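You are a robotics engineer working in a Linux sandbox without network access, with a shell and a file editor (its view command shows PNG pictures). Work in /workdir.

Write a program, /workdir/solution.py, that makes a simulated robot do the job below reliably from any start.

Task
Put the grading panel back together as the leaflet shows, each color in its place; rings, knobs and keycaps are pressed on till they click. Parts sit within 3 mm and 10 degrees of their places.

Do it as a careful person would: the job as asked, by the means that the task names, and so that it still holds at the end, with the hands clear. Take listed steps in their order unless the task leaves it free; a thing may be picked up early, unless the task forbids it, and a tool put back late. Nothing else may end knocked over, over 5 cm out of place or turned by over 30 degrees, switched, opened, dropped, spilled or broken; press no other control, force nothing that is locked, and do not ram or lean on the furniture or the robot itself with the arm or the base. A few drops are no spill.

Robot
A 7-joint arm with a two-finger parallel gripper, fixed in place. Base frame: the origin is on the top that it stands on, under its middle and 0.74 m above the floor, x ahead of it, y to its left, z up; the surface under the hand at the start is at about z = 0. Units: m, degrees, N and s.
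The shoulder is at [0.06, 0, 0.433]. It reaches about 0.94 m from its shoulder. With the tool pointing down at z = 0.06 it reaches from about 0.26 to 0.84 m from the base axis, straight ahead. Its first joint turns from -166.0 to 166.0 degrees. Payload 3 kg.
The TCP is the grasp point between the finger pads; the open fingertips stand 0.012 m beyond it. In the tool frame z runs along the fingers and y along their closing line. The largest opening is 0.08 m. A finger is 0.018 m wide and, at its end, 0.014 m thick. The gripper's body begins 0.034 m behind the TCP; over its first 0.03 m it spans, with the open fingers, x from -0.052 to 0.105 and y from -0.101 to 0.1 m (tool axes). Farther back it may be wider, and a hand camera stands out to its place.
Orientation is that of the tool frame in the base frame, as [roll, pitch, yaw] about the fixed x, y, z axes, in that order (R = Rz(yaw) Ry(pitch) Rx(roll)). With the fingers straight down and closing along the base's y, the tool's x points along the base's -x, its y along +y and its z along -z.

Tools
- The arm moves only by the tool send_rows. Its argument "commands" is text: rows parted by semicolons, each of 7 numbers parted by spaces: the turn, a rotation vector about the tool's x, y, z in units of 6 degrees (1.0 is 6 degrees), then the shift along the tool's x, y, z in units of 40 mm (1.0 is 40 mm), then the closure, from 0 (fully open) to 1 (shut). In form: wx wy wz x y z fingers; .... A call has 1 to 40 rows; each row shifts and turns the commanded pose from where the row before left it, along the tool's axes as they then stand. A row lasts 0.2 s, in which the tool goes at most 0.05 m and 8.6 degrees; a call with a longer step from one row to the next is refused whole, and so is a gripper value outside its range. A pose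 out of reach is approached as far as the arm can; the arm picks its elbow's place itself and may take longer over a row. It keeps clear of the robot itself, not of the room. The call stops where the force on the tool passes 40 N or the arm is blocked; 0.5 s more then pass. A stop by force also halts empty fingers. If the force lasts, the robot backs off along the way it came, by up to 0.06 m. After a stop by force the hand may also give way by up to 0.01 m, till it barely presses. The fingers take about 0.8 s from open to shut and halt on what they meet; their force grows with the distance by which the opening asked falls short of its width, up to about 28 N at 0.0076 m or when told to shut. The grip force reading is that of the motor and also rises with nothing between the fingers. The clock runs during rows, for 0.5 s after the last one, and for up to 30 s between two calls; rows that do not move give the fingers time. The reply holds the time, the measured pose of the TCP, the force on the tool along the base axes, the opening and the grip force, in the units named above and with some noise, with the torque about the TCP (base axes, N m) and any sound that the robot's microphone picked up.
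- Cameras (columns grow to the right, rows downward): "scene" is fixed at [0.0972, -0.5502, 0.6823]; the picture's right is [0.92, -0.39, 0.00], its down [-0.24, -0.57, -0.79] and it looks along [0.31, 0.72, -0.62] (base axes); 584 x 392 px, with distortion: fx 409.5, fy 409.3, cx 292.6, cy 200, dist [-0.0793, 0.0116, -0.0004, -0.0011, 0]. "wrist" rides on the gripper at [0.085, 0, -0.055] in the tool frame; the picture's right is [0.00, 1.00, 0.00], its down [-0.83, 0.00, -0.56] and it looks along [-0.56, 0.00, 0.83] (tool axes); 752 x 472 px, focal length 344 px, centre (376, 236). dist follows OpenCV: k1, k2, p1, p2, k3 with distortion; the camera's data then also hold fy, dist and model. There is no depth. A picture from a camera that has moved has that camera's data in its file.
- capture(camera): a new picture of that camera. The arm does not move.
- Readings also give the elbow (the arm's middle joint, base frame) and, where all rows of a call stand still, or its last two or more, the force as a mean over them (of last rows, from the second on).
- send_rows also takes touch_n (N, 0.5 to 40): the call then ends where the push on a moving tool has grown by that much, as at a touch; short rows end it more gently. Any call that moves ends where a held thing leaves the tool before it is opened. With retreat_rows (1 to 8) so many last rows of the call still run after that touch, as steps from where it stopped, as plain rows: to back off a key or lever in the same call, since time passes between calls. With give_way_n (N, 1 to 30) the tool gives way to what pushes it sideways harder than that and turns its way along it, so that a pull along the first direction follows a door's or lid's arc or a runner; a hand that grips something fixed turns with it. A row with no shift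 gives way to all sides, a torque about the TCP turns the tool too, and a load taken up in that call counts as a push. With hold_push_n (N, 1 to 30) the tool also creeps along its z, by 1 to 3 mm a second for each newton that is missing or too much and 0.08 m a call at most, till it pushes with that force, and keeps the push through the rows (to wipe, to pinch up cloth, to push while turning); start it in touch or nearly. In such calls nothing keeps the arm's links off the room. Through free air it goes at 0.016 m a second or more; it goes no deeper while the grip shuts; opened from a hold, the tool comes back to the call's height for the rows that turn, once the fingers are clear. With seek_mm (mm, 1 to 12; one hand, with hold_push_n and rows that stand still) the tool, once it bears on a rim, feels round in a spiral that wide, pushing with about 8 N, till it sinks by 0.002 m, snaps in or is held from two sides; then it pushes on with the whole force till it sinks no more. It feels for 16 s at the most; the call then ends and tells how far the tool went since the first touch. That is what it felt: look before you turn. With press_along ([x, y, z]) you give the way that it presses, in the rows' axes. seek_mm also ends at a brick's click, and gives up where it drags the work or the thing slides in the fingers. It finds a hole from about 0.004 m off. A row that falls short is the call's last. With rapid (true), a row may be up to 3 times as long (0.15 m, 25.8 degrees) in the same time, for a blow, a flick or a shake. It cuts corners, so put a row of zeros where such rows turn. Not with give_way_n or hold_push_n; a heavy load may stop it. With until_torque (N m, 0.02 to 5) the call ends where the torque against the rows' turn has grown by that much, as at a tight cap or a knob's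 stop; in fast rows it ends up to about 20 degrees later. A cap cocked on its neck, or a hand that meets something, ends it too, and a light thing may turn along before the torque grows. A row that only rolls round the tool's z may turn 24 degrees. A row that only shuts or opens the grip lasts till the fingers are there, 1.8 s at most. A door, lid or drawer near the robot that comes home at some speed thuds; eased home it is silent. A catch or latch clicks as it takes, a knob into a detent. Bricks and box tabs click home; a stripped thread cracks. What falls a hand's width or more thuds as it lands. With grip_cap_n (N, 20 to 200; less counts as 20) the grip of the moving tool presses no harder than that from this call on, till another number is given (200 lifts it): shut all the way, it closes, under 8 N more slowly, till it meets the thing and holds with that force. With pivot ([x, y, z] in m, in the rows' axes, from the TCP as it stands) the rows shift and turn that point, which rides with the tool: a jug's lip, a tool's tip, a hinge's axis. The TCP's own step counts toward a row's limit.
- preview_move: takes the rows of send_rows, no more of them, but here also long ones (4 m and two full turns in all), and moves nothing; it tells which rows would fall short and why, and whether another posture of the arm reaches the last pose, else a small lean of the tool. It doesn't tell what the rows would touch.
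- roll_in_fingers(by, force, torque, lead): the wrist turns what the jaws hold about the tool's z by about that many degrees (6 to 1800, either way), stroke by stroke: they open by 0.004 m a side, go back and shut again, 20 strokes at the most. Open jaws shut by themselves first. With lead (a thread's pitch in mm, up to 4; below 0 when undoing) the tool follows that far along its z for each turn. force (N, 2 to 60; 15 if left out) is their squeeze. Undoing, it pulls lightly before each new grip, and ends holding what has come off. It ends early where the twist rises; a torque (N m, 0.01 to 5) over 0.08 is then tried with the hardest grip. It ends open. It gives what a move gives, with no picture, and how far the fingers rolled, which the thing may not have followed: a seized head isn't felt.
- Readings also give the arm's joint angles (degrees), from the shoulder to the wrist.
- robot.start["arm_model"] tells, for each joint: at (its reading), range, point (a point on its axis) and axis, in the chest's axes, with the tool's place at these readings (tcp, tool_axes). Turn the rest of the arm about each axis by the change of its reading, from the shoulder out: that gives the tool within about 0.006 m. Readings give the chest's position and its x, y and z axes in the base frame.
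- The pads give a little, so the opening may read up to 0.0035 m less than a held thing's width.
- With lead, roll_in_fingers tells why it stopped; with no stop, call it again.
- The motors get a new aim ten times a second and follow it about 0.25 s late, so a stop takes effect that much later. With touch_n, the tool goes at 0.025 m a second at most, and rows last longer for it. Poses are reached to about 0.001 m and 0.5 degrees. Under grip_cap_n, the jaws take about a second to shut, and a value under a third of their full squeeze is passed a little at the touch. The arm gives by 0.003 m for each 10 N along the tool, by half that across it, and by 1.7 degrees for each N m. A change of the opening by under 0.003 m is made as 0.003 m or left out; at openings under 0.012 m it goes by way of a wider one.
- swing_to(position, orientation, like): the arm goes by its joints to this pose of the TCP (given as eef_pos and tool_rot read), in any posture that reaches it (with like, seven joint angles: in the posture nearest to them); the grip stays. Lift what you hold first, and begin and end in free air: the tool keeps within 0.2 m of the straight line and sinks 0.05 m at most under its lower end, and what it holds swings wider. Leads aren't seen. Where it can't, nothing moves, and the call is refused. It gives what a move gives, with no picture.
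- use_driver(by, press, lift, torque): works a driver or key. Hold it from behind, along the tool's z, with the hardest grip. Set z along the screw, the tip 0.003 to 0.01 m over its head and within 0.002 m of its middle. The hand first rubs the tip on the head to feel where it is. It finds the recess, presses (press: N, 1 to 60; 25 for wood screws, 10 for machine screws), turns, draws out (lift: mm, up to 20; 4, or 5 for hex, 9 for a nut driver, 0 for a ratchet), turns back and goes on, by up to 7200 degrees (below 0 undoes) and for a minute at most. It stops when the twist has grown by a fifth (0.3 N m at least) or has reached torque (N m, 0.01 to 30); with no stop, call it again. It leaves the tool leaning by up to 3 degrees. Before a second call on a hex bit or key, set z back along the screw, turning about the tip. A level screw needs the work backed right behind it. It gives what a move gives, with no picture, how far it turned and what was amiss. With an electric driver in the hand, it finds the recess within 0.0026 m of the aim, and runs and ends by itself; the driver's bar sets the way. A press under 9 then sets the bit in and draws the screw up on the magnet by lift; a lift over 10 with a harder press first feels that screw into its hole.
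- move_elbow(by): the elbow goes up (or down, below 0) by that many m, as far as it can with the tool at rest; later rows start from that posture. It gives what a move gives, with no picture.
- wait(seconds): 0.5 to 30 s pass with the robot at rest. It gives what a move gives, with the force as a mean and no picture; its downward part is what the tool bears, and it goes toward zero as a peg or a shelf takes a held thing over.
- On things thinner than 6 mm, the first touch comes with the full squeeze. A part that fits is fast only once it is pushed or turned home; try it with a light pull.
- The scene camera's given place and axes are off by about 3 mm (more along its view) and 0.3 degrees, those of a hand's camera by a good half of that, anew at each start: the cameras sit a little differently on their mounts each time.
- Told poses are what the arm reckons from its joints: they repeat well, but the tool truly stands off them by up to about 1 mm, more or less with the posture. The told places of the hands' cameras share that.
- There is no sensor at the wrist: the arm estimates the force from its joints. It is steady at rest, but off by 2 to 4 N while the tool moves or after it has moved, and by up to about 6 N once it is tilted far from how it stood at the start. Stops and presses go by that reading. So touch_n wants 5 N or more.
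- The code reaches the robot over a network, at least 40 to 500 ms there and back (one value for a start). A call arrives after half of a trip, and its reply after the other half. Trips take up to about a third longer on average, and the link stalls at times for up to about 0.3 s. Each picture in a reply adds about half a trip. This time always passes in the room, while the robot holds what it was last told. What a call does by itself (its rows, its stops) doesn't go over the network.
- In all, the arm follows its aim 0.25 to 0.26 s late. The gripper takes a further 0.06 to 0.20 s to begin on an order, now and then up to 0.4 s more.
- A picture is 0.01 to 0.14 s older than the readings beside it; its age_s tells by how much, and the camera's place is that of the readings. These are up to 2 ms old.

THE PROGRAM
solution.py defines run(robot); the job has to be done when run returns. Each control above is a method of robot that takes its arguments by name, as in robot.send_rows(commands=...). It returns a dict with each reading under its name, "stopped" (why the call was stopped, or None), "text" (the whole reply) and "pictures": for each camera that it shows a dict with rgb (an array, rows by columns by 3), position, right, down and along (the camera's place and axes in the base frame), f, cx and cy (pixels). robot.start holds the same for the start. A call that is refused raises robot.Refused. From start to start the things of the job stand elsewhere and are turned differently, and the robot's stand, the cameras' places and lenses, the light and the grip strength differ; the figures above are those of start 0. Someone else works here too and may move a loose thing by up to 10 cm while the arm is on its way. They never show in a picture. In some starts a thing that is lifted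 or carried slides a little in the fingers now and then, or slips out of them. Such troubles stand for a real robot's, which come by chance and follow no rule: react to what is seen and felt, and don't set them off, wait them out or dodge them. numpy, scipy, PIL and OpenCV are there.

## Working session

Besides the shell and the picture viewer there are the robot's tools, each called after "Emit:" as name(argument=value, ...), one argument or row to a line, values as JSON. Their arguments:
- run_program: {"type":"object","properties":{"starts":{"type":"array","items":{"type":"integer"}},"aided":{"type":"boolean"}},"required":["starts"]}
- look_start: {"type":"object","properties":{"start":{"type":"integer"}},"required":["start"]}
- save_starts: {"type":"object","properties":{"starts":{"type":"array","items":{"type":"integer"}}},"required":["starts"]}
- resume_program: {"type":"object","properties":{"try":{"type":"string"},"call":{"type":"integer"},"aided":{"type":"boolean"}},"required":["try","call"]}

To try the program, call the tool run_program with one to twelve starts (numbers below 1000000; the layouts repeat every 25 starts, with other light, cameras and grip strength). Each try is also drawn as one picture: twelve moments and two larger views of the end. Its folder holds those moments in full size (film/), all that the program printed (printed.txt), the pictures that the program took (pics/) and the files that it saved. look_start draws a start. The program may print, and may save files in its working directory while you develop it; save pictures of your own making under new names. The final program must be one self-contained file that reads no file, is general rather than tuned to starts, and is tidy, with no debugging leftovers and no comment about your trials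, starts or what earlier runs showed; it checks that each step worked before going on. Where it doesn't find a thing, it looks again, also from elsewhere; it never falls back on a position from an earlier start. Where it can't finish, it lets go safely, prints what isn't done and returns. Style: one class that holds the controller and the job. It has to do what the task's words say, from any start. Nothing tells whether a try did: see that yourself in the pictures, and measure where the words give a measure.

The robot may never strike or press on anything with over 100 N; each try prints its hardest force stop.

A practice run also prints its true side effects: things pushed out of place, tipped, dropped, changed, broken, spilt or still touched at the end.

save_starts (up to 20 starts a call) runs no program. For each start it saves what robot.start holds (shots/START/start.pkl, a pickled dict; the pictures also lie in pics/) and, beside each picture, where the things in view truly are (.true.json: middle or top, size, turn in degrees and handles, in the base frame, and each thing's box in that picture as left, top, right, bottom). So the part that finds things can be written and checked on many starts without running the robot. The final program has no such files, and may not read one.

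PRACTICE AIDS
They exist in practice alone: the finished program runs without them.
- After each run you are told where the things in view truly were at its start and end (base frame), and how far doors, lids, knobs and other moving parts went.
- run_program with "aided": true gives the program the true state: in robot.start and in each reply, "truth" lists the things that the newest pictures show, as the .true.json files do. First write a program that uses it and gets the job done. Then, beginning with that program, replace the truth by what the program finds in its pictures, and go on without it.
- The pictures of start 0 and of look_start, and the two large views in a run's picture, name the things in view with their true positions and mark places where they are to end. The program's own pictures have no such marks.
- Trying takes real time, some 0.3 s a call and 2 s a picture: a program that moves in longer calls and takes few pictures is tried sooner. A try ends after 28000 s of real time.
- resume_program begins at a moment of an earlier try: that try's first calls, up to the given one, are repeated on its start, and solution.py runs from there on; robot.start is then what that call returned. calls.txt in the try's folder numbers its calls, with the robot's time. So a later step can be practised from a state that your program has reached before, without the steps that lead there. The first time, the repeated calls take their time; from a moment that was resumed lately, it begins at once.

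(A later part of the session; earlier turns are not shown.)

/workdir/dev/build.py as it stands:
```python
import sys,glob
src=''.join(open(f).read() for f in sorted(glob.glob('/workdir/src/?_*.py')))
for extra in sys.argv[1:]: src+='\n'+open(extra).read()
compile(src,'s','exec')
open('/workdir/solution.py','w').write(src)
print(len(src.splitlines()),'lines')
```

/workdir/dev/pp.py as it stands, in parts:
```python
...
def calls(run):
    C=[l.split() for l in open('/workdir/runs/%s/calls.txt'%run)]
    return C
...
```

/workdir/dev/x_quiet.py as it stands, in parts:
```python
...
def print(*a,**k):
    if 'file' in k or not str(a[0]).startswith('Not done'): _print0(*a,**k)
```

View /workdir/dev/a.jpg

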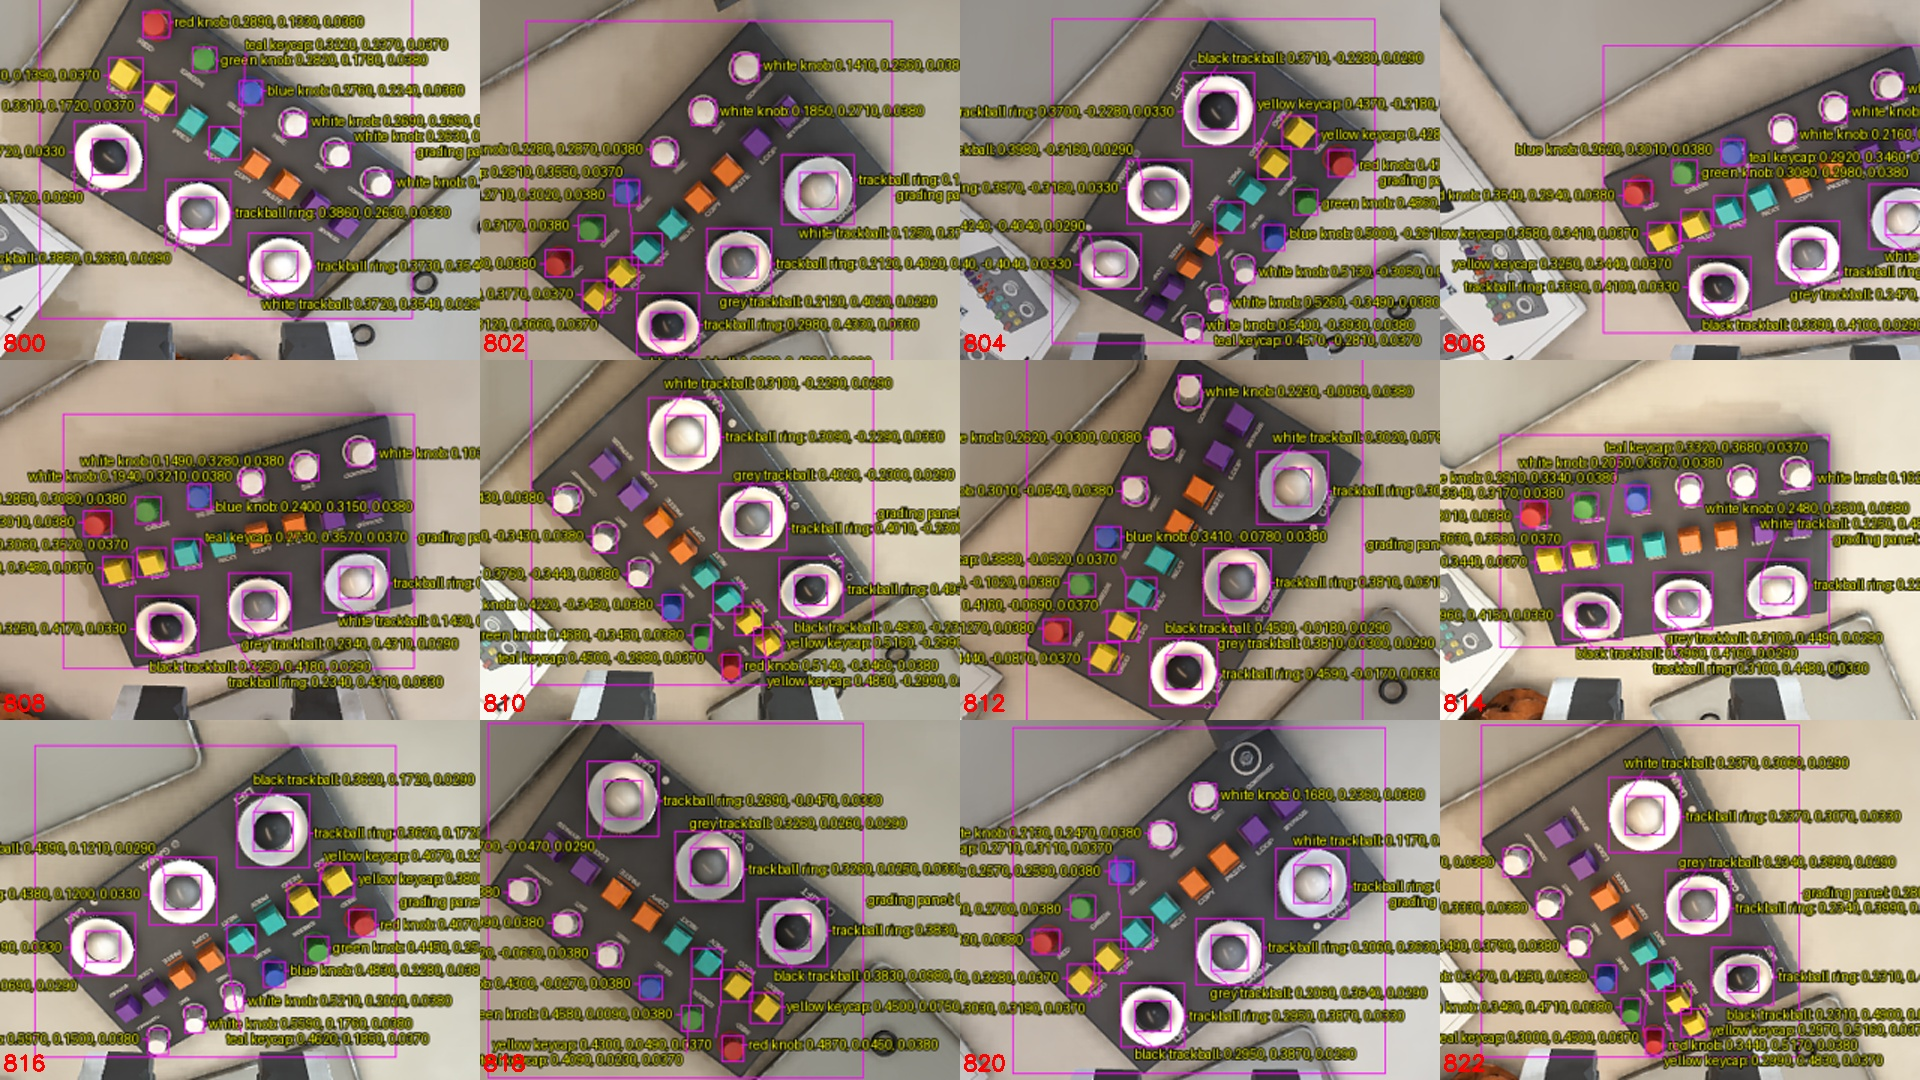

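Emit:
run_program(
  starts=[822,820],
  aided=true,
)

```text
start 822: the program ran to its end; ended at 719 s after 419 calls; force stops 0; side effects: none; picture: runs/043_start822/film.png
truly, at the start (base frame, m): grading panel middle [0.279, 0.401, 0.019], turned -88.0 degrees; black trackball middle [0.295, 0.64, 0.022], turned 90.0 degrees; grey trackball middle [0.38, 0.64, 0.022], turned 90.0 degrees; white trackball middle [0.21, 0.64, 0.022], turned 90.0 degrees; trackball ring middle [0.091, 0.677, 0.007], turned 24.0 degrees; trackball ring middle [0.295, 0.74, 0.011], turned 90.0 degrees; trackball ring middle [0.38, 0.74, 0.011], turned 90.0 degrees; red knob middle [0.29, 0.179, 0.014], turned 86.0 degrees; green knob middle [0.282, 0.039, 0.014], turned 86.0 degrees; blue knob middle [0.336, 0.106, 0.014], turned 86.0 degrees; white knob middle [0.186, 0.115, 0.014], turned 86.0 degrees; white knob middle [0.236, 0.112, 0.014], turned 86.0 degrees; white knob middle [0.39, 0.172, 0.014], turned 86.0 degrees; yellow keycap middle [0.182, 0.045, 0.012], turned -103.0 degrees; yellow keycap middle [0.34, 0.175, 0.012], turned -94.0 degrees; teal keycap middle [0.241, 0.182, 0.012], turned -85.0 degrees
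truly, at the end (base frame, m): grading panel middle [0.28, 0.401, 0.019], turned -88.0 degrees; black trackball middle [0.23, 0.491, 0.029], turned 89.0 degrees; grey trackball middle [0.234, 0.399, 0.029], turned 90.0 degrees; white trackball middle [0.237, 0.307, 0.029], turned 73.0 degrees; trackball ring middle [0.237, 0.307, 0.033], turned -9.0 degrees; trackball ring middle [0.234, 0.399, 0.033], turned -45.0 degrees; trackball ring middle [0.23, 0.491, 0.033], turned -76.0 degrees; red knob middle [0.344, 0.518, 0.038], turned 102.0 degrees; green knob middle [0.345, 0.472, 0.038], turned 131.0 degrees; blue knob middle [0.347, 0.426, 0.038], turned 130.0 degrees; white knob middle [0.348, 0.38, 0.038], turned 131.0 degrees; white knob middle [0.35, 0.334, 0.038], turned 102.0 degrees; white knob middle [0.351, 0.288, 0.038], turned 102.0 degrees; yellow keycap middle [0.297, 0.517, 0.037], turned -88.0 degrees; yellow keycap middle [0.298, 0.484, 0.037], turned 2.0 degrees; teal keycap middle [0.299, 0.451, 0.037], turned -178.0 degrees
calls 419 pics 82 real 555 s

start 820: the program ran to its end; ended at 630 s after 436 calls; force stops 0; side effects: none; picture: runs/043_start820/film.png
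truly, at the start (base frame, m): grading panel middle [0.218, 0.321, 0.019], turned -165.0 degrees; black trackball middle [0.308, 0.536, 0.022], turned 90.0 degrees; grey trackball middle [0.393, 0.535, 0.022], turned 90.0 degrees; white trackball middle [0.223, 0.536, 0.022], turned 90.0 degrees; trackball ring middle [0.309, 0.636, 0.011], turned 90.0 degrees; trackball ring middle [0.394, 0.635, 0.011], turned 90.0 degrees; red knob middle [0.288, 0.123, 0.014], turned 90.0 degrees; green knob middle [0.289, -0.017, 0.014], turned 90.0 degrees; blue knob middle [0.338, 0.054, 0.014], turned 90.0 degrees; white knob middle [0.188, 0.053, 0.014], turned 90.0 degrees; white knob middle [0.238, 0.053, 0.014], turned 90.0 degrees; white knob middle [0.388, 0.124, 0.014], turned 90.0 degrees; yellow keycap middle [0.189, -0.017, 0.012], turned -99.0 degrees; yellow keycap middle [0.338, 0.124, 0.012], turned -90.0 degrees; teal keycap middle [0.238, 0.123, 0.012], turned -81.0 degrees; teal keycap middle [0.388, 0.054, 0.012], turned -99.0 degrees
truly, at the end (base frame, m): grading panel middle [0.214, 0.331, 0.019], turned -165.0 degrees; black trackball middle [0.291, 0.4, 0.029], turned 91.0 degrees; grey trackball middle [0.202, 0.376, 0.029], turned 106.0 degrees; white trackball middle [0.113, 0.352, 0.029], turned 89.0 degrees; trackball ring middle [0.113, 0.351, 0.033], turned -62.0 degrees; trackball ring middle [0.202, 0.376, 0.033], turned 119.0 degrees; trackball ring middle [0.291, 0.4, 0.033], turned 90.0 degrees; red knob middle [0.343, 0.296, 0.038], turned 106.0 degrees; green knob middle [0.299, 0.284, 0.038], turned 135.0 degrees; blue knob middle [0.254, 0.272, 0.038], turned 135.0 degrees; white knob middle [0.21, 0.26, 0.038], turned 15.0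 degrees; white knob middle [0.165, 0.247, 0.038], turned 90.0 degrees; white knob middle [0.121, 0.235, 0.038], turned 165.0 degrees; yellow keycap middle [0.331, 0.341, 0.037], turned 16.0 degrees; yellow keycap middle [0.299, 0.333, 0.037], turned -75.0 degrees; teal keycap middle [0.267, 0.324, 0.037], turned -74.0 degrees
calls 436 pics 79 real 518 s
```

```bash
cd /workdir; for s in 822 820; do echo == $s; grep -E "PRINT|!!|set_down|regrip True|passed its|inhand.*tilt [1-9][0-9]" runs/043_start$s/log.txt | cut -c1-200; done; python3 - <<'E'
import re
L=[l.split() for l in open('/workdir/runs/035_start822/calls.txt') if l[0].isdigit()]
print(len(L), L[-1])
E
ls runs/035_start822/pics | grep png | tr '\n' ' '
```

```text
== 822
PRINT silver ring: the part is no longer where it was seen
!! recover RuntimeError: the part is no longer where it was seen
-- set_down
PRINT calls 419 pics 82 real 555 s
== 820
!! refind panel
-- set_down
-- set_down
PRINT calls 436 pics 79 real 518 s
431 ['431', '766.5', 's', 'swing_to']
000_scene.png 000_wrist.png 005_wrist.png 010_wrist.png 013_wrist.png 017_wrist.png 021_wrist.png 025_wrist.png 028_wrist.png 031_wrist.png 033_wrist.png 036_wrist.png 038_wrist.png 043_wrist.png 047_wrist.png 053_wrist.png 060_wrist.png 065_wrist.png 068_wrist.png 074_wrist.png 080_wrist.png 085_wrist.png 087_wrist.png 093_wrist.png 101_wrist.png 105_wrist.png 108_wrist.png 115_wrist.png 127_wrist.png 129_wrist.png 136_wrist.png 149_wrist.png 152_wrist.png 158_wrist.png 172_wrist.png 176_wrist.png 184_wrist.png 187_wrist.png 193_wrist.png 203_wrist.png 205_wrist.png 211_wrist.png 223_wrist.png 225_wrist.png 232_wrist.png 242_wrist.png 245_wrist.png 250_wrist.png 261_wrist.png 263_wrist.png 268_wrist.png 280_wrist.png 282_wrist.png 290_wrist.png 302_wrist.png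 309_wrist.png 319_wrist.png 321_wrist.png 326_wrist.png 337_wrist.png 339_wrist.png 344_wrist.png 355_wrist.png 357_wrist.png 362_wrist.png 374_wrist.png 376_wrist.png 382_wrist.png 391_wrist.png 393_wrist.png 398_wrist.png 409_wrist.png 412_wrist.png 419_wrist.png 429_wrist.png 437_wrist.png 446_wrist.png 448_wrist.png 454_wrist.png 466_wrist.png 468_wrist.png 474_wrist.png 
```

```bash
cd /workdir; cat src/c_see.py
```

```text
    # ---------------------------------------------------------------- pictures

    def make_view(self, picture):
        """Wraps a picture of the hand camera together with the tool's pose in it."""
        rgb = np.ascontiguousarray(picture["rgb"], np.uint8)
        told = camera_axes(picture)
        view = Record(rgb=rgb, told_origin=np.array(picture["position"], float), told_axes=told,
                      focal=picture["f"], centre=np.array([picture["cx"], picture["cy"]]) - 0.5,
                      tones=cv2.GaussianBlur(tones(rgb), (0, 0), 0.8),
                      colours=cv2.GaussianBlur(opponents(rgb), (0, 0), 0.8),
                      free=np.ones(rgb.shape[:2], np.float32))
        view.tool_axes = told @ self.mount_axes.T
        view.tool = view.told_origin - view.tool_axes @ self.mount_place
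        self.correct(view, self.mount_error)
        for side in (-1, 1):
            self.blank(view, view.free, finger_points(self.state["opening"], side)
                       @ view.tool_axes.T + view.tool)
        self.blank(view, view.free, box_points(PLATE, 0.02))
        return view

    def look(self):
        return self.make_view(self.robot.capture(camera="wrist")["pictures"]["wrist"])

    @staticmethod
    def correct(view, error):
        """Moves the camera by an error of its mount, given in mm and degrees."""
        view.origin = view.told_origin + view.told_axes @ error[:3] / 1000
        view.axes = view.told_axes @ turn(error[3:], 1.0)

    @staticmethod
    def blank(view, mask, points):
        """Clears the pixels that a convex body covers."""
        points = points[(points - view.origin) @ view.axes[:, 2] > 0.01]
        if len(points):
            hull = cv2.convexHull(np.round(project(view, points)).astype(np.int32))
            cv2.fillConvexPoly(mask, hull, 0)
            cv2.polylines(mask, [hull], True, 0, 3)

    # ---------------------------------------------------------------- the panel

    @staticmethod
    def on_panel(panel, uv, height=PANEL_TOP):
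        """Base-frame points of a panel (x, y, z of its foot, yaw), from places on it."""
        uv = np.asarray(uv, float)
        return (panel[:3] + uv[..., :1] * heading(panel[3]) + uv[..., 1:] * heading(panel[3] + 90)
                + height * UP)

    def panel_uv(self, points):
        return ((points - self.panel[:3]) @ turn(UP, self.panel[3]))[..., :2]

    def seated_part(self, seat, panel=None):
        """The part of a seat as it stands once it is home."""
        panel = self.panel if panel is None else panel
        kind = KINDS[seat.kind]
        return Record(kind=seat.kind, colour=seat.colour, axes=turn(UP, panel[3]),
                      centre=self.on_panel(panel, seat.uv, kind.seated + kind.height / 2))

    @staticmethod
    def mark_pattern(form, u, v):
        """Where a mark has ink, and the surroundings that it is matched in."""
        radius = np.hypot(u, v)
        if form == "circle":
            return abs(radius - 0.0115) < 0.0013, abs(radius - 0.0116) < 0.0027
        if form == "bar":
            return (abs(u) < 0.0093) & (abs(v) < 0.0014), (abs(u) < 0.012) & (abs(v) < 0.0028)
        return (radius < 0.0035) & (radius > (0.0023 if form == "loop" else -1)), radius < 0.005

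    def panel_drawing(self, pitch):
        """The panel from above in its present state, with a strip of table round it."""
        half = PANEL_HALF + 0.012
        u, v = np.meshgrid(*[np.arange(-h, h, 0.001) + 0.0005 for h in half])
        image = np.full(u.shape + (3,), 130, np.float32)
        image[(abs(u) < PANEL_HALF[0]) & (abs(v) < PANEL_HALF[1])] = PAINT["panel"]
        for form, colour, (mu, mv) in MARKS:
            image[self.mark_pattern(form, u - mu, v - mv)[0]] = PAINT[colour]
            if form != "loop" and mv > 0:
                lower = 0.019 if form == "circle" else 0.005
                image[(abs(u - mu) < 0.009) & (abs(v - mv + lower) < 0.002)] = 125
        for seat in sorted(self.seats, key=lambda seat: seat.kind != "ring"):
            radius = np.hypot(u - seat.uv[0], v - seat.uv[1])
            if seat.done:
                image[radius < KINDS[seat.kind].width / 2] = PAINT[seat.colour]
            elif seat.kind != "ring":
                image[radius < (0.018 if seat.kind == "ball" else 0.004)] = (
                    35 if seat.kind == "ball" else 170)
        size = tuple(int(n) for n in np.round(2 * half / pitch))
        return tones(cv2.resize(image, size, interpolation=cv2.INTER_AREA))

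    def match_drawing(self, view, middle, span, yaws, pitch):
        """The best (score, panel pose) for each yaw, in a square round middle."""
        drawing = cv2.GaussianBlur(self.panel_drawing(pitch), (0, 0), 0.8)
        image = cv2.GaussianBlur(view.tones, (0, 0), pitch / 0.0025)
        mean = image.mean((0, 1))
        image = (image - mean) * view.free[..., None]
        ticks = np.arange(-span, span, pitch) + pitch / 2
        grid = np.stack(np.meshgrid(ticks, ticks), -1)
        found = []
        for yaw in yaws:
            frame = np.array([middle[0], middle[1], 0.0, yaw])
            flat = sample(image, project(view, self.on_panel(frame, grid)))
            flat[::2, ::2] += 0.05
            _, score, _, corner = cv2.minMaxLoc(cv2.matchTemplate(flat, drawing, cv2.TM_CCOEFF_NORMED))
            uv = (np.array(corner) + np.array(drawing.shape[1::-1]) / 2) * pitch - span
            found.append((score, np.r_[self.on_panel(frame, uv, 0.0), yaw]))
        return sorted(found, key=lambda item: -item[0])

    def search_panel(self, view):
        """Looks for the panel anywhere in a picture; true if its print was found."""
        middle = on_level(view, view.centre, PANEL_TOP)
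        tried = []
        for _, rough in self.match_drawing(view, middle, 0.56, range(0, 360, 5), 0.004):
            if any(abs(wrap(rough[3] - yaw)) < 12 for yaw in tried):
                continue
            tried.append(rough[3])
            _, guess = self.match_drawing(view, rough, 0.19, rough[3] + np.arange(-5, 6), 0.0015)[0]
            if self.track_panel(view, 8, guess):
                return True
            if len(tried) == 4:
                break
        return False

    def match_marks(self, view, panel, reach):
        """The places of the visible marks on the panel and their pixels."""
        free = view.free.copy()
        for seat in self.seats:
            if seat.done:
                self.blank(view, free, self.body(self.seated_part(seat, panel)))
            elif seat.kind in ("knob", "keycap"):
                half, top = POSTS[seat.kind]
                post = np.vstack([rim(half, PANEL_TOP), rim(half, top)])
                self.blank(view, free, post + self.on_panel(panel, seat.uv, 0.0))
        if self.held:
            self.blank(view, free, self.body(self.carried(view)))
        pitch = 0.0004
        margin = int(reach / pitch)
        places, pixels = [], []
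        for form, colour, uv in MARKS:
            half = {"circle": 37, "bar": 31}.get(form, 13) + margin
            ticks = np.arange(-half, half + 1) * pitch
            grid = np.stack(np.meshgrid(ticks, ticks), -1)
            inner = (slice(margin, -margin),) * 2
            lookup = project(view, self.on_panel(panel, grid + uv))
            ink, around = self.mark_pattern(form, *np.moveaxis(grid[inner], -1, 0))
            mask = around & (sample(free, lookup[inner]) > 0.99)
            if mask.sum() < (0.45 if form == "circle" else 0.6) * around.sum():
                continue
            patch = sample(view.tones, lookup) @ (tones(PAINT[colour]) - tones(PAINT["panel"]))
            pixel = np.linalg.norm(self.on_panel(panel, uv) - view.origin) / view.focal
            pattern = cv2.GaussianBlur(ink.astype(np.float32), (0, 0), max(1.0, pixel / pitch))
            scores = np.nan_to_num(cv2.matchTemplate(
                patch, pattern, cv2.TM_CCOEFF_NORMED, mask=mask.astype(np.float32)), posinf=0.0)
            _, score, _, (i, j) = cv2.minMaxLoc(scores)
            if 0.72 < score <= 1.0 and 0 < min(i, j) and max(i, j) < 2 * margin:
                shift = np.array([i + vertex(*scores[j, i - 1:i + 2]),
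                                  j + vertex(*scores[j - 1:j + 2, i])]) - margin
                places.append(uv)
                pixels.append(project(view, self.on_panel(panel, uv + shift * pitch)))
        return np.reshape(places, (-1, 2)), np.reshape(pixels, (-1, 2))

    def track_panel(self, view, needed, guess=None):
        """Refines the panel's pose from its marks; true if enough of them agree."""
        panel = self.panel if guess is None else guess
        scale = np.array([0.001, 0.001, 0.001, 0.5])
        for reach in (0.006, 0.002):
            places, pixels = self.match_marks(view, panel, reach)
            if len(places) < needed:
                return False

            def misses(step, start=panel, places=places, pixels=pixels):
                pose = start + step * scale
                seen = project(view, self.on_panel(pose, places)) - pixels
                return np.r_[seen.ravel(), (0.02, 0.02, 0.02, 0.3) * step, 300 * pose[2]]

            fit = least_squares(misses, np.zeros(4), loss="soft_l1", f_scale=0.4)
            panel = panel + fit.x * scale
        agreeing = np.linalg.norm(fit.fun[:pixels.size].reshape(-1, 2), axis=1) < 1.5
        if agreeing.sum() < max(needed, 0.6 * len(places)):
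            return False
        self.panel = panel
        return True

    def fit_mount(self, sightings):
        """Solves for the small error of the camera's mount from (view, places, pixels) of the marks."""
        scale = np.array([0.001, 0.001, 0.001, 1.0])
        weights = np.array([0, 0, 0.5, 0, 0.3, 0.3, 0.3, 4, 4, 4])

        def misses(x):
            for view, places, pixels in sightings:
                self.correct(view, x[4:])
                off = (project(view, self.on_panel(x[:4] * scale, places)) - pixels).ravel()
                yield off / (1 + (off / 0.8) ** 2) ** 0.25
            yield weights * x

        fit = least_squares(lambda x: np.concatenate(list(misses(x))), np.r_[self.panel / scale, self.mount_error])
        self.panel, self.mount_error = fit.x[:4] * scale, fit.x[4:]

    # ---------------------------------------------------------------- the parts

    @staticmethod
    def body(part):
        """Points whose convex hull is the part."""
        kind = KINDS[part.kind]
        radius = kind.width / 2
        profile = kind.profile or [(radius * np.sin(a), radius * (1 - np.cos(a)))
                                   for a in np.linspace(0.2, np.pi - 0.2, 9)]
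        points = [rim(half, z - kind.height / 2, part.kind == "keycap") for half, z in profile]
        return np.vstack(points) @ part.axes.T + part.centre

    def outline(self, view, part):
        """Points on the edges that a part shows, and the outward normals of their images."""
        kind = KINDS[part.kind]
        loops = []
        if part.kind == "ball":
            sight = part.centre - view.origin
            share = kind.width / 2 / np.linalg.norm(sight)
            across = unit(np.cross(sight, view.axes[:, 0]))
            frame = np.stack([across, np.cross(unit(sight), across), unit(sight)])
            loops.append(part.centre + rim(np.sqrt(1 - share ** 2), -share) @ frame * kind.width / 2)
        else:
            upright = (view.origin - part.centre) @ part.axes[:, 2] > kind.height
            pale = part.colour in ("white", "silver")
            if not (pale and upright):
                points = self.body(part)
                hull = cv2.convexHull(project(view, points).astype(np.float32), returnPoints=False)
                loops.append(points[hull[:, 0]])
            else:
                loops += [rim(half, z - kind.height / 2) @ part.axes.T + part.centre for half, z in kind.faces]
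        points, normals = [], []
        for loop in loops:
            loop = np.vstack([loop, loop[:1]])
            arc = np.r_[0, np.cumsum(np.linalg.norm(np.diff(project(view, loop), axis=0), axis=1))]
            spots = [np.stack([np.interp((np.arange(40) + at) / 40 * arc[-1], arc, coordinate)
                               for coordinate in loop.T], 1) for at in (0.2, 0.5, 0.8)]
            before, pixels, after = (project(view, spot) for spot in spots)
            normal = unit((after - before)[:, ::-1] * (1, -1))
            points.append(spots[1])
            normals.append(normal * np.sign(np.sum(normal * (pixels - pixels.mean(0)))))
        return np.vstack(points), np.vstack(normals)

    def find_edges(self, view, part, reach):
        """For each visible outline point, the offset and strength of the edge beside it, and how well it fits."""
        points, normals = self.outline(view, part)
        pixels = project(view, points)
        shown = sample(view.free, pixels[None])[0] > 0.99
        if part.kind == "ball":
            foot = part.centre - 0.012 * UP
            shown &= np.linalg.norm(on_level(view, pixels, foot[2]) - foot, axis=1) > 0.016
        steps = np.arange(-2 * reach - 2, 2 * reach + 3) / 2
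        lines = pixels[:, None] + steps[:, None] * normals[:, None]
        along = (normals[:, ::-1] * (1, -1))[:, None]
        profiles = sum(sample(view.colours, lines + k * along) for k in (-1, 0, 1)) / 3
        slopes = (profiles[:, 2:] - profiles[:, :-2]) / (profiles[..., :1].mean(1, keepdims=True) + 25)
        coloured = part.colour in HUES.get(part.kind, ())
        strength = np.linalg.norm(slopes * ((0.3, 1, 1) if coloured else (1, 1, 1)), axis=2)
        peaks = (strength[:, 1:-1] >= strength[:, 2:]) & (strength[:, 1:-1] >= strength[:, :-2])
        merit = peaks * np.minimum(strength[:, 1:-1], 0.08) * np.exp(-0.5 * (steps[2:-2] / reach) ** 2)
        rows, best = np.arange(len(points)), merit.argmax(1) + 1
        offsets = steps[best + 1] + vertex(*(strength[rows, best + k] for k in (-1, 0, 1))) / 2
        found = strength[rows, best] * (merit.max(1) > 0) * shown
        slack = max(0.7, 0.0004 * view.focal / np.linalg.norm(part.centre - view.origin))
        return Record(points=points, normals=normals, offsets=offsets, strength=found, shown=shown,
                      support=np.minimum(found / 0.03, 1) * np.exp(-0.5 * (offsets / slack) ** 2))

    def fit_part(self, views, part, freedoms, reaches=(4, 3, 2, 2)):
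        """Fits a part to the edges in one or more pictures.

        A freedom is (shift, turn, spread): what one unit of it does to the part, and by how
        many units it may be off. A last freedom lets blur swell the outline. The result's
        quality is the share of the outline with an edge.
        """
        part = Record(kind=part.kind, colour=part.colour, centre=part.centre, axes=part.axes)
        shifts, turns, spreads = (np.array(column, float) for column in zip(*freedoms, (NONE, NONE, SWELL)))
        total = np.zeros(len(spreads))
        for reach in reaches:
            columns = []
            for view in views:
                edges = self.find_edges(view, part, reach)
                motions = shifts[:, None] + np.cross(np.radians(turns)[:, None], edges.points - part.centre)
                moves = project(view, edges.points + motions) - project(view, edges.points)
                columns.append(((moves * edges.normals).sum(2).T, edges.offsets - total[-1], edges.strength))
            slopes, offsets, strength = map(np.concatenate, zip(*columns))
            slopes[:, -1] = 1
            step = np.zeros(len(spreads))
            for tolerance in (reach, reach / 2, reach / 3):
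                weights = strength / (strength + 0.04) / (1 + ((offsets - slopes @ step) / tolerance) ** 2) ** 2
                step = np.linalg.solve((slopes.T * weights) @ slopes + np.diag(spreads ** -2.0),
                                       (slopes.T * weights) @ offsets - total / spreads ** 2)
            total += step
            part.centre = part.centre + step @ shifts
            part.axes = turn(step @ turns, 1.0) @ part.axes
        outlines = [self.find_edges(view, part, 3) for view in views]
        part.shown = np.mean([edges.shown.mean() for edges in outlines])
        part.quality = np.mean([edges.support.mean() for edges in outlines]) / max(part.shown, 0.6)
        return part

    def fit_loose(self, view, part, reaches):
        """Fits a resting part, which may slide, lie a little deeper, turn or, if it is a ring, tip."""
        freedoms = [((0.001, 0, 0), NONE, 20), ((0, 0.001, 0), NONE, 20),
                    (0.001 * unit(part.centre - view.origin), NONE, 3 if part.kind == "ring" else 1)]
        if part.kind == "keycap":
            freedoms.append((NONE, UP, 30))
        if part.kind == "ring":
            freedoms += [(NONE, axis, 5) for axis in np.eye(3)[:2]]
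        fit = self.fit_part([view], part, freedoms, reaches)
        fit.centre = on_level(view, project(view, fit.centre), part.centre[2])
        return fit

    def trust(self, view, part):
        """How sure it is that a fitted part is a real one, and no print or piece of cable.

        A real part has its outline, plain ground round it and, if it is a ball, a shadow under it.
        Near where a part stands or stood, lines on the ground count less, as they may be its tray's rim.
        """
        kind = KINDS[part.kind]
        pixels = project(view, np.vstack([self.body(part), part.centre + rim(0.42 * kind.width, -kind.height / 2)]))
        ways = rim(1.0, 0.0, count=48)[:, :2]
        border = pixels[(pixels @ ways.T).argmax(0)]
        scale = view.focal / np.linalg.norm(part.centre - view.origin)
        around = np.stack([border + ways * (2.5 + scale * gap) for gap in (0.002, 0.005, 0.008, 0.011)])
        shown = sample(view.free, around) > 0.99
        if shown.mean() < 0.5:
            return 0.0
        slopes = [(sample(view.tones, around + step) - sample(view.tones, around - step)) / 2 for step in np.eye(2)]
        clutter = np.percentile(np.linalg.norm(np.dstack(slopes), axis=2)[shown], 80)
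        in_tray = any(np.linalg.norm(other.centre - part.centre) < 0.09
                      for other in self.free_spots + [other for other in self.parts if other.sure])
        trust = part.quality * np.interp(clutter, (0.035, 0.07), (1.0, 0.62 if in_tray else 0.4))
        if part.kind == "ball":
            foot = part.centre - kind.height / 2 * UP
            pixels = project(view, self.outline(view, part)[0])
            pixels += 2.0 * unit(pixels - pixels.mean(0))
            nearest = np.argsort(np.linalg.norm(on_level(view, pixels, foot[2]) - foot, axis=1))[:8]
            shadow = (np.median(sample(view.tones, around)[shown][:, 0])
                      - np.median(sample(view.tones, pixels[None, nearest])[0, :, 0]))
            trust *= np.interp(shadow, (0.05, 0.2), (0.4, 1.0))
        return trust

    @staticmethod
    def shade(view, part):
        """The colour of a part's face and of what lies round it."""
        kind = KINDS[part.kind]
        spread = 0.75 if part.kind == "ring" else 0.5
        lift = 0.0 if part.kind == "ball" else kind.height / 2
        face = part.centre + rim(spread * kind.width / 2, lift)
        ground = part.centre + rim(kind.width / 2 + 0.018, -kind.height / 2)
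        colours = []
        for points in (face, ground):
            pixels = project(view, points)[None]
            shown = sample(view.free, pixels)[0] > 0.99
            values = sample(view.rgb, pixels)[0][shown]
            colours.append(np.median(values, axis=0) if len(values) else np.ones(3))
        return colours

    def name_colour(self, view, part):
        """The colour of a fitted part, or None if no such part has it."""
        face, ground = self.shade(view, part)
        hue, saturation, _ = cv2.cvtColor(np.float32(face)[None, None], cv2.COLOR_RGB2HSV)[0, 0]
        part.lightness = face.mean() / max(ground.mean(), 1.0)
        if saturation > 0.33 and part.kind in HUES:
            hues = {**HUES["knob"], **HUES["keycap"]}
            colour = min(hues, key=lambda name: abs(wrap(hues[name] - hue)))
            return colour if colour in HUES[part.kind] else None
        if part.kind == "ball" and (saturation < 0.33 or part.lightness < 0.5):
            return "grey"
        if saturation < 0.33 and part.kind == "ring":
            return "silver"
        return "white" if part.kind == "knob" and part.lightness > 1.05 else None

    @staticmethod
    def colour_guesses(view, floor):
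        """Rough places of coloured knobs and keycaps, from patches of their hues."""
        hsv = cv2.cvtColor(cv2.GaussianBlur(view.rgb, (0, 0), 1).astype(np.float32), cv2.COLOR_RGB2HSV)
        vivid = (hsv[..., 1] > 0.36) & (hsv[..., 2] > 25) & (view.free > 0)
        names = [(kind, colour) for kind in HUES for colour in HUES[kind]]
        nearest = np.argmin([abs(wrap(hsv[..., 0] - HUES[kind][colour])) for kind, colour in names], 0)
        for index, (kind, colour) in enumerate(names):
            mask = cv2.morphologyEx(np.uint8(vivid & (nearest == index)), cv2.MORPH_OPEN, np.ones((3, 3)))
            _, _, stats, middles = cv2.connectedComponentsWithStats(mask)
            for area, pixel in zip(stats[1:, cv2.CC_STAT_AREA], middles[1:]):
                centre = on_level(view, pixel, floor + KINDS[kind].height / 2)
                depth = (centre - view.origin) @ view.axes[:, 2]
                if 0.3 < area / (0.02 * view.focal / depth) ** 2 < 3.0:
                    yield [Record(kind=kind, colour=colour, centre=centre, axes=turn(UP, yaw))
                           for yaw in ((0, 22, 45, 67) if kind == "keycap" else (0,))]

    @staticmethod
    def round_guesses(view, kind, floor):
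        """Rough places of balls, rings or white knobs, from the circles that they show."""
        image = cv2.GaussianBlur(view.tones, (0, 0), 0.8)
        slopes = (cv2.Sobel(image, cv2.CV_32F, 1, 0) + 1j * cv2.Sobel(image, cv2.CV_32F, 0, 1)) / 8
        energy = (abs(slopes) ** 2).sum(2)
        doubled = (slopes ** 2).sum(2) / (energy + 0.007 ** 2) * view.free
        field = np.float32(np.dstack([doubled.real, doubled.imag]))
        busy = cv2.blur(np.float32(energy / (energy + 0.04 ** 2)), (5, 5))
        shape = KINDS[kind]
        radii, height = ([shape.width / 2], shape.height / 2) if kind == "ball" else (
            [half for half, _ in shape.faces], shape.faces[0][1])
        pixels = np.float32(np.stack(np.meshgrid(*[np.arange(0, n, 2) for n in busy.shape[::-1]]), -1))
        centres = on_level(view, pixels, floor + height)
        sight = centres - view.origin
        axes, spokes = np.eye(3)[:2], np.float32(rim(1.0, 0.0, count=20))
        if kind == "ball":
            across = unit(np.cross(sight, UP))
            axes, spokes = [across, np.cross(unit(sight), across)], spokes[spokes[:, 1] < 0.7]
        a, b = (np.float32(project(view, centres + 0.001 * axis) - pixels) * 1000 for axis in axes)
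        scores = np.zeros(pixels.shape[:2], np.float32)
        for cos, sin, _ in spokes:
            spoke = a * cos + b * sin
            x, y = np.moveaxis(unit(b * cos - a * sin), -1, 0)
            for radius in radii:
                value = sample(field, pixels + radius * spoke)
                scores -= (value[..., 0] * (x * x - y * y) + value[..., 1] * 2 * x * y) / len(radii)
            scores -= 0.6 * sample(busy, pixels + (radii[0] + 0.01) * spoke)
        scores *= (np.linalg.norm(sight, axis=2) < 0.7) / len(spokes)
        peaks = (scores == cv2.dilate(scores, np.ones((3, 3)))) & (scores > 0.3)
        colour = {"ball": "grey", "ring": "silver", "knob": "white"}[kind]
        for index in np.argsort(-scores[peaks])[:25]:
            centre = centres[peaks][index] + (shape.height / 2 - height) * UP
            yield [Record(kind=kind, colour=colour, centre=centre, axes=np.eye(3))]

    def detect(self, view):
        """The loose parts in a picture, the surest first."""
        wanted = {(seat.kind, seat.colour) for seat in self.seats if not seat.done}
        guesses = [([part], (8, 5, 3, 2, 2) if np.linalg.norm(part.centre - view.origin) < 0.2 else (3, 2, 2))
                   for part in self.parts if sample(view.free, project(view, part.centre)[None, None]) > 0.99]
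        guesses += [(starts, (4, 3, 2, 2)) for starts in self.colour_guesses(view, TRAY_FLOOR)]
        for kind, colours in (("ball", ("black", "grey", "white")), ("ring", ("silver",)), ("knob", ("white",))):
            if any((kind, colour) in wanted for colour in colours):
                guesses += [(starts, (2, 2, 2)) for starts in self.round_guesses(view, kind, TRAY_FLOOR)]
        fits = []
        for starts, reaches in guesses:
            if self.on_table(starts[0].centre) and np.linalg.norm(starts[0].centre - view.origin) < 0.7:
                fit = max((self.fit_loose(view, start, reaches) for start in starts), key=lambda fit: fit.quality)
                colour = fit.quality > 0.45 and fit.shown > 0.5 and self.name_colour(view, fit)
                if colour == fit.colour or (colour and fit.kind == "ball"):
                    fit.trust = self.trust(view, fit)
                    fits.append(fit)
        found = []
        for fit in sorted(fits, key=lambda fit: -fit.trust):
            if fit.trust > 0.3 and not any(self.overlap(fit, other) for other in found):
                found.append(fit)
        return found

    def detect_ring(self, views, known):
        """A ring other than the known ones, at any height and slant, in the first picture and two more."""
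        freedoms = [(0.001 * axis, NONE, 15) for axis in np.eye(3)] + [(NONE, axis, 20) for axis in np.eye(3)[:2]]
        tips = [np.eye(3)] + [turn(heading(bearing), 25) for bearing in range(0, 360, 60)]
        for floor in (TRAY_RIM, PANEL_TOP + 0.006):
            for [guess] in islice(self.round_guesses(views[0], "ring", floor), 6):
                starts = [Record(kind="ring", colour="silver", centre=guess.centre, axes=axes) for axes in tips]
                fits = [self.fit_part(views[:1], start, freedoms, (6, 4, 3, 2)) for start in starts]
                for rough in sorted(fits, key=lambda fit: -fit.quality)[:2]:
                    seeing = [view for view in views if self.in_sight(view, rough)]
                    if rough.quality > 0.55 and len(seeing) > 2:
                        fit = self.fit_part(seeing, rough, freedoms, (8, 5, 3, 2, 2))
                        if fit.quality > 0.62 and not any(self.same(fit, ring) for ring in known):
                            return fit
        return None

    def ground_lines(self, view, parts):
        """A map of the thin lines that a picture shows round the parts, with the camera's data."""
        free = view.free.copy()
        for part in parts:
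            self.blank(view, free, self.body(part))
        lines = abs(cv2.Laplacian(view.tones[..., 0], cv2.CV_32F, ksize=3)) / 4 * cv2.erode(free, np.ones((3, 3)))
        return Record(lines=lines, origin=view.origin, axes=view.axes, centre=view.centre, focal=view.focal)

    @staticmethod
    def overlap(part, other, margin=0.0):
        room = 0.4 * (KINDS[part.kind].width + KINDS[other.kind].width) + margin
        return np.linalg.norm((part.centre - other.centre)[:2]) < room

    def in_sight(self, view, part):
        """Whether a picture would show all of a part, from near enough."""
        sight = part.centre - view.origin
        border = project(view, part.centre + 1.2 * (self.body(part) - part.centre))
        return (np.linalg.norm(sight) < 0.65 and unit(sight)[2] < -0.55
                and sample(view.free, border[None]).min() > 0.99)

    def on_table(self, point):
        """Whether a loose part could rest on the table at this point."""
        if polar(point)[0] > 1.0 or (np.all(point[:2] > np.add(PLATE[0][:2], 0.02))
                                     and np.all(point[:2] < np.subtract(PLATE[1][:2], 0.02))):
            return False
        return self.panel is None or np.any(abs(self.panel_uv(point)) > PANEL_HALF)
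```

```bash
cd /workdir; cat dev/pp.py; python3 dev/pp.py 035_start822 85 87 93 101 105 108 115 127 129 136 149 152
```

```text
import cv2,glob,sys,os,json,numpy as np
def pics(run): return sorted(glob.glob('/workdir/runs/%s/pics/*_wrist.png'%run),key=lambda f:int(os.path.basename(f).split('_')[0]))
def calls(run):
    C=[l.split() for l in open('/workdir/runs/%s/calls.txt'%run)]
    return C
if __name__=='__main__':
    run=sys.argv[1]; C=calls(run); caps=[int(c[0]) for c in C if c[3]=='capture']; P=pics(run)[1:]
    if len(sys.argv)==2:
        print(' '.join('%d:z%d'%(c,1e3*json.load(open(f[:-4]+'.json'))['position'][2]) for c,f in zip(caps,P)))
    else:
        A=[]
        for c in sys.argv[2:]:
            r=run
            if ':' in c: r,c=c.split(':'); r=run[:9]+r
            caps=[int(k[0]) for k in calls(r) if k[3]=='capture']
            im=cv2.resize(cv2.imread(pics(r)[1+caps.index(int(c))]),None,fx=.7,fy=.7,interpolation=cv2.INTER_AREA); cv2.putText(im,r[9:]+':'+c,(3,16),0,.55,(0,255,255),2); A.append(im)
        A+=[0*A[0]]*(-len(A)%3)
        cv2.imwrite('/workdir/dev/a.jpg',np.vstack([np.hstack(A[i:i+3]) for i in range(0,len(A),3)]))Traceback (most recent call last):
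  File "/workdir/dev/pp.py", line 16, in <module>
    im=cv2.resize(cv2.imread(pics(r)[1+caps.index(int(c))]),None,fx=.7,fy=.7,interpolation=cv2.INTER_AREA); cv2.putText(im,r[9:]+':'+c,(3,16),0,.55,(0,255,255),2); A.append(im)
                                       ~~~~~~~~~~^^^^^^^^
ValueError: 85 is not in list
```

View /workdir/dev/a.jpg

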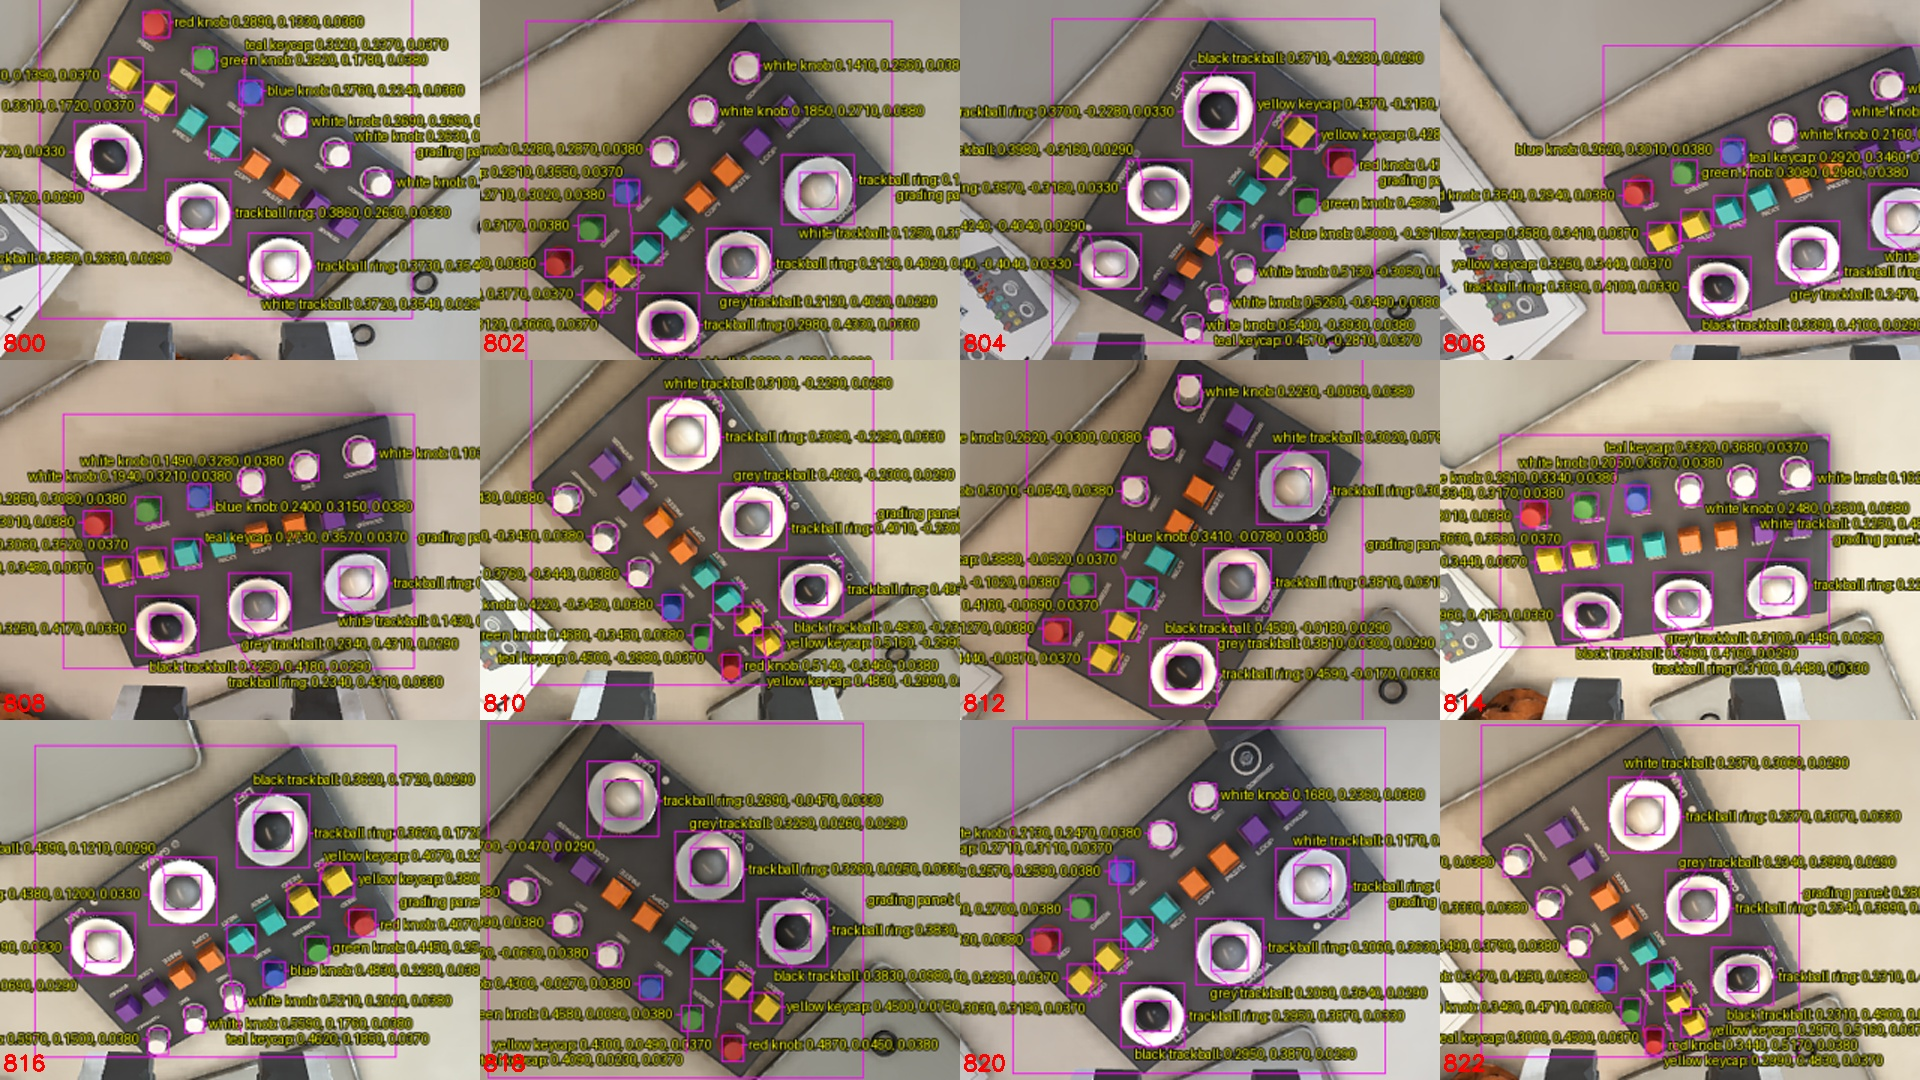

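```bash
cd /workdir; python3 - <<'E'
import cv2,numpy as np
A=[]
for n in (85,87,93,101,105,108,115,127,129,136,149,152,158,172,176,184):
    im=cv2.resize(cv2.imread('runs/035_start822/pics/%03d_wrist.png'%n),None,fx=.55,fy=.55,interpolation=cv2.INTER_AREA); cv2.putText(im,str(n),(3,16),0,.55,(0,255,255),2); A.append(im)
cv2.imwrite('dev/b.jpg',np.vstack([np.hstack(A[i:i+4]) for i in range(0,16,4)]))
E
```

```text
(no output)
```

View /workdir/dev/b.jpg

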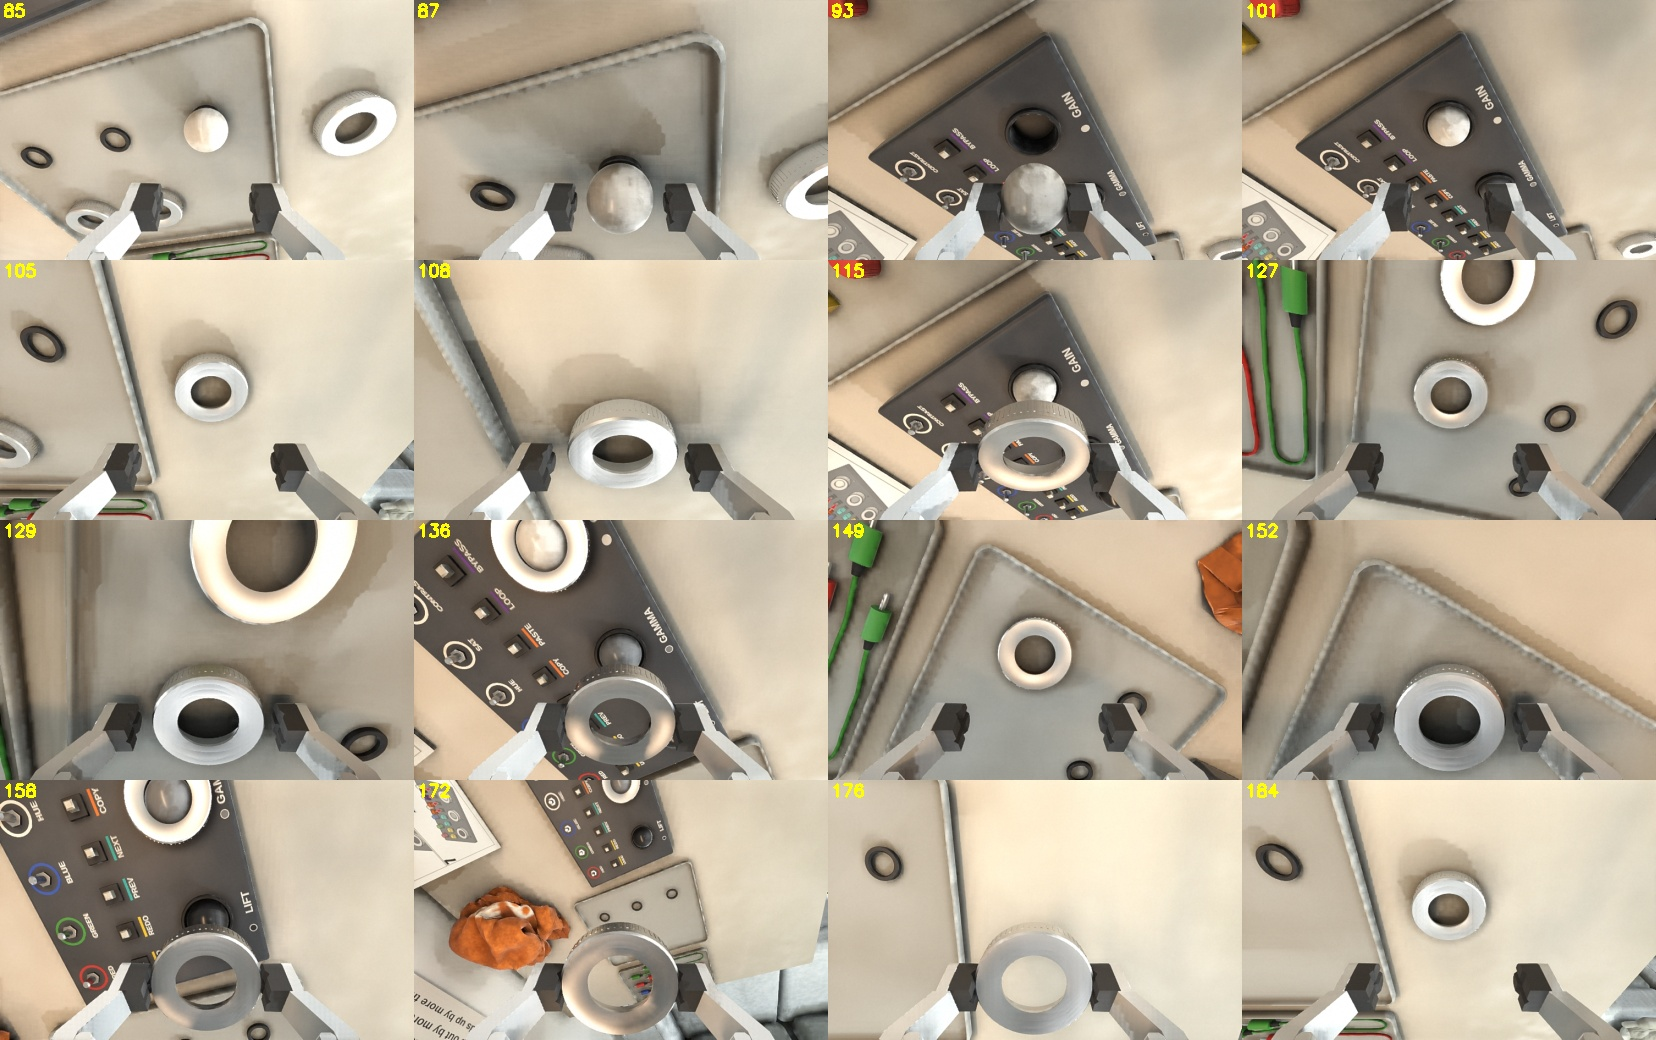

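```bash
cd /workdir; python3 dev/build.py; awk 'length>120' solution.py; python3 -c "import ast;ast.parse(open('solution.py').read())"; grep -nE "open\(|pickle|truth|import os|_L\(" solution.py; cp -r src src_v8; cp solution.py dev/solution_v8.py
```

```text
1447 lines
156:def in_open(pose, height=None):
360:        start, end = (in_open(pose, height) for pose in (self.aim, goal))
361:        across = [in_open(between(start, end, share), height) for share in (0.25, 0.5, 0.75)]
362:        return [in_open(self.aim), start, *across, end, in_open(goal), goal]
374:            self.move(in_open(self.aim), high_pose(np.clip(distance, 0.42, 0.52), here, self.aim.twist))
901:            pose = in_open(tool_pose(np.r_[self.panel[:2], 0.19] + 0.02 * heading(yaw), yaw, 12))
```

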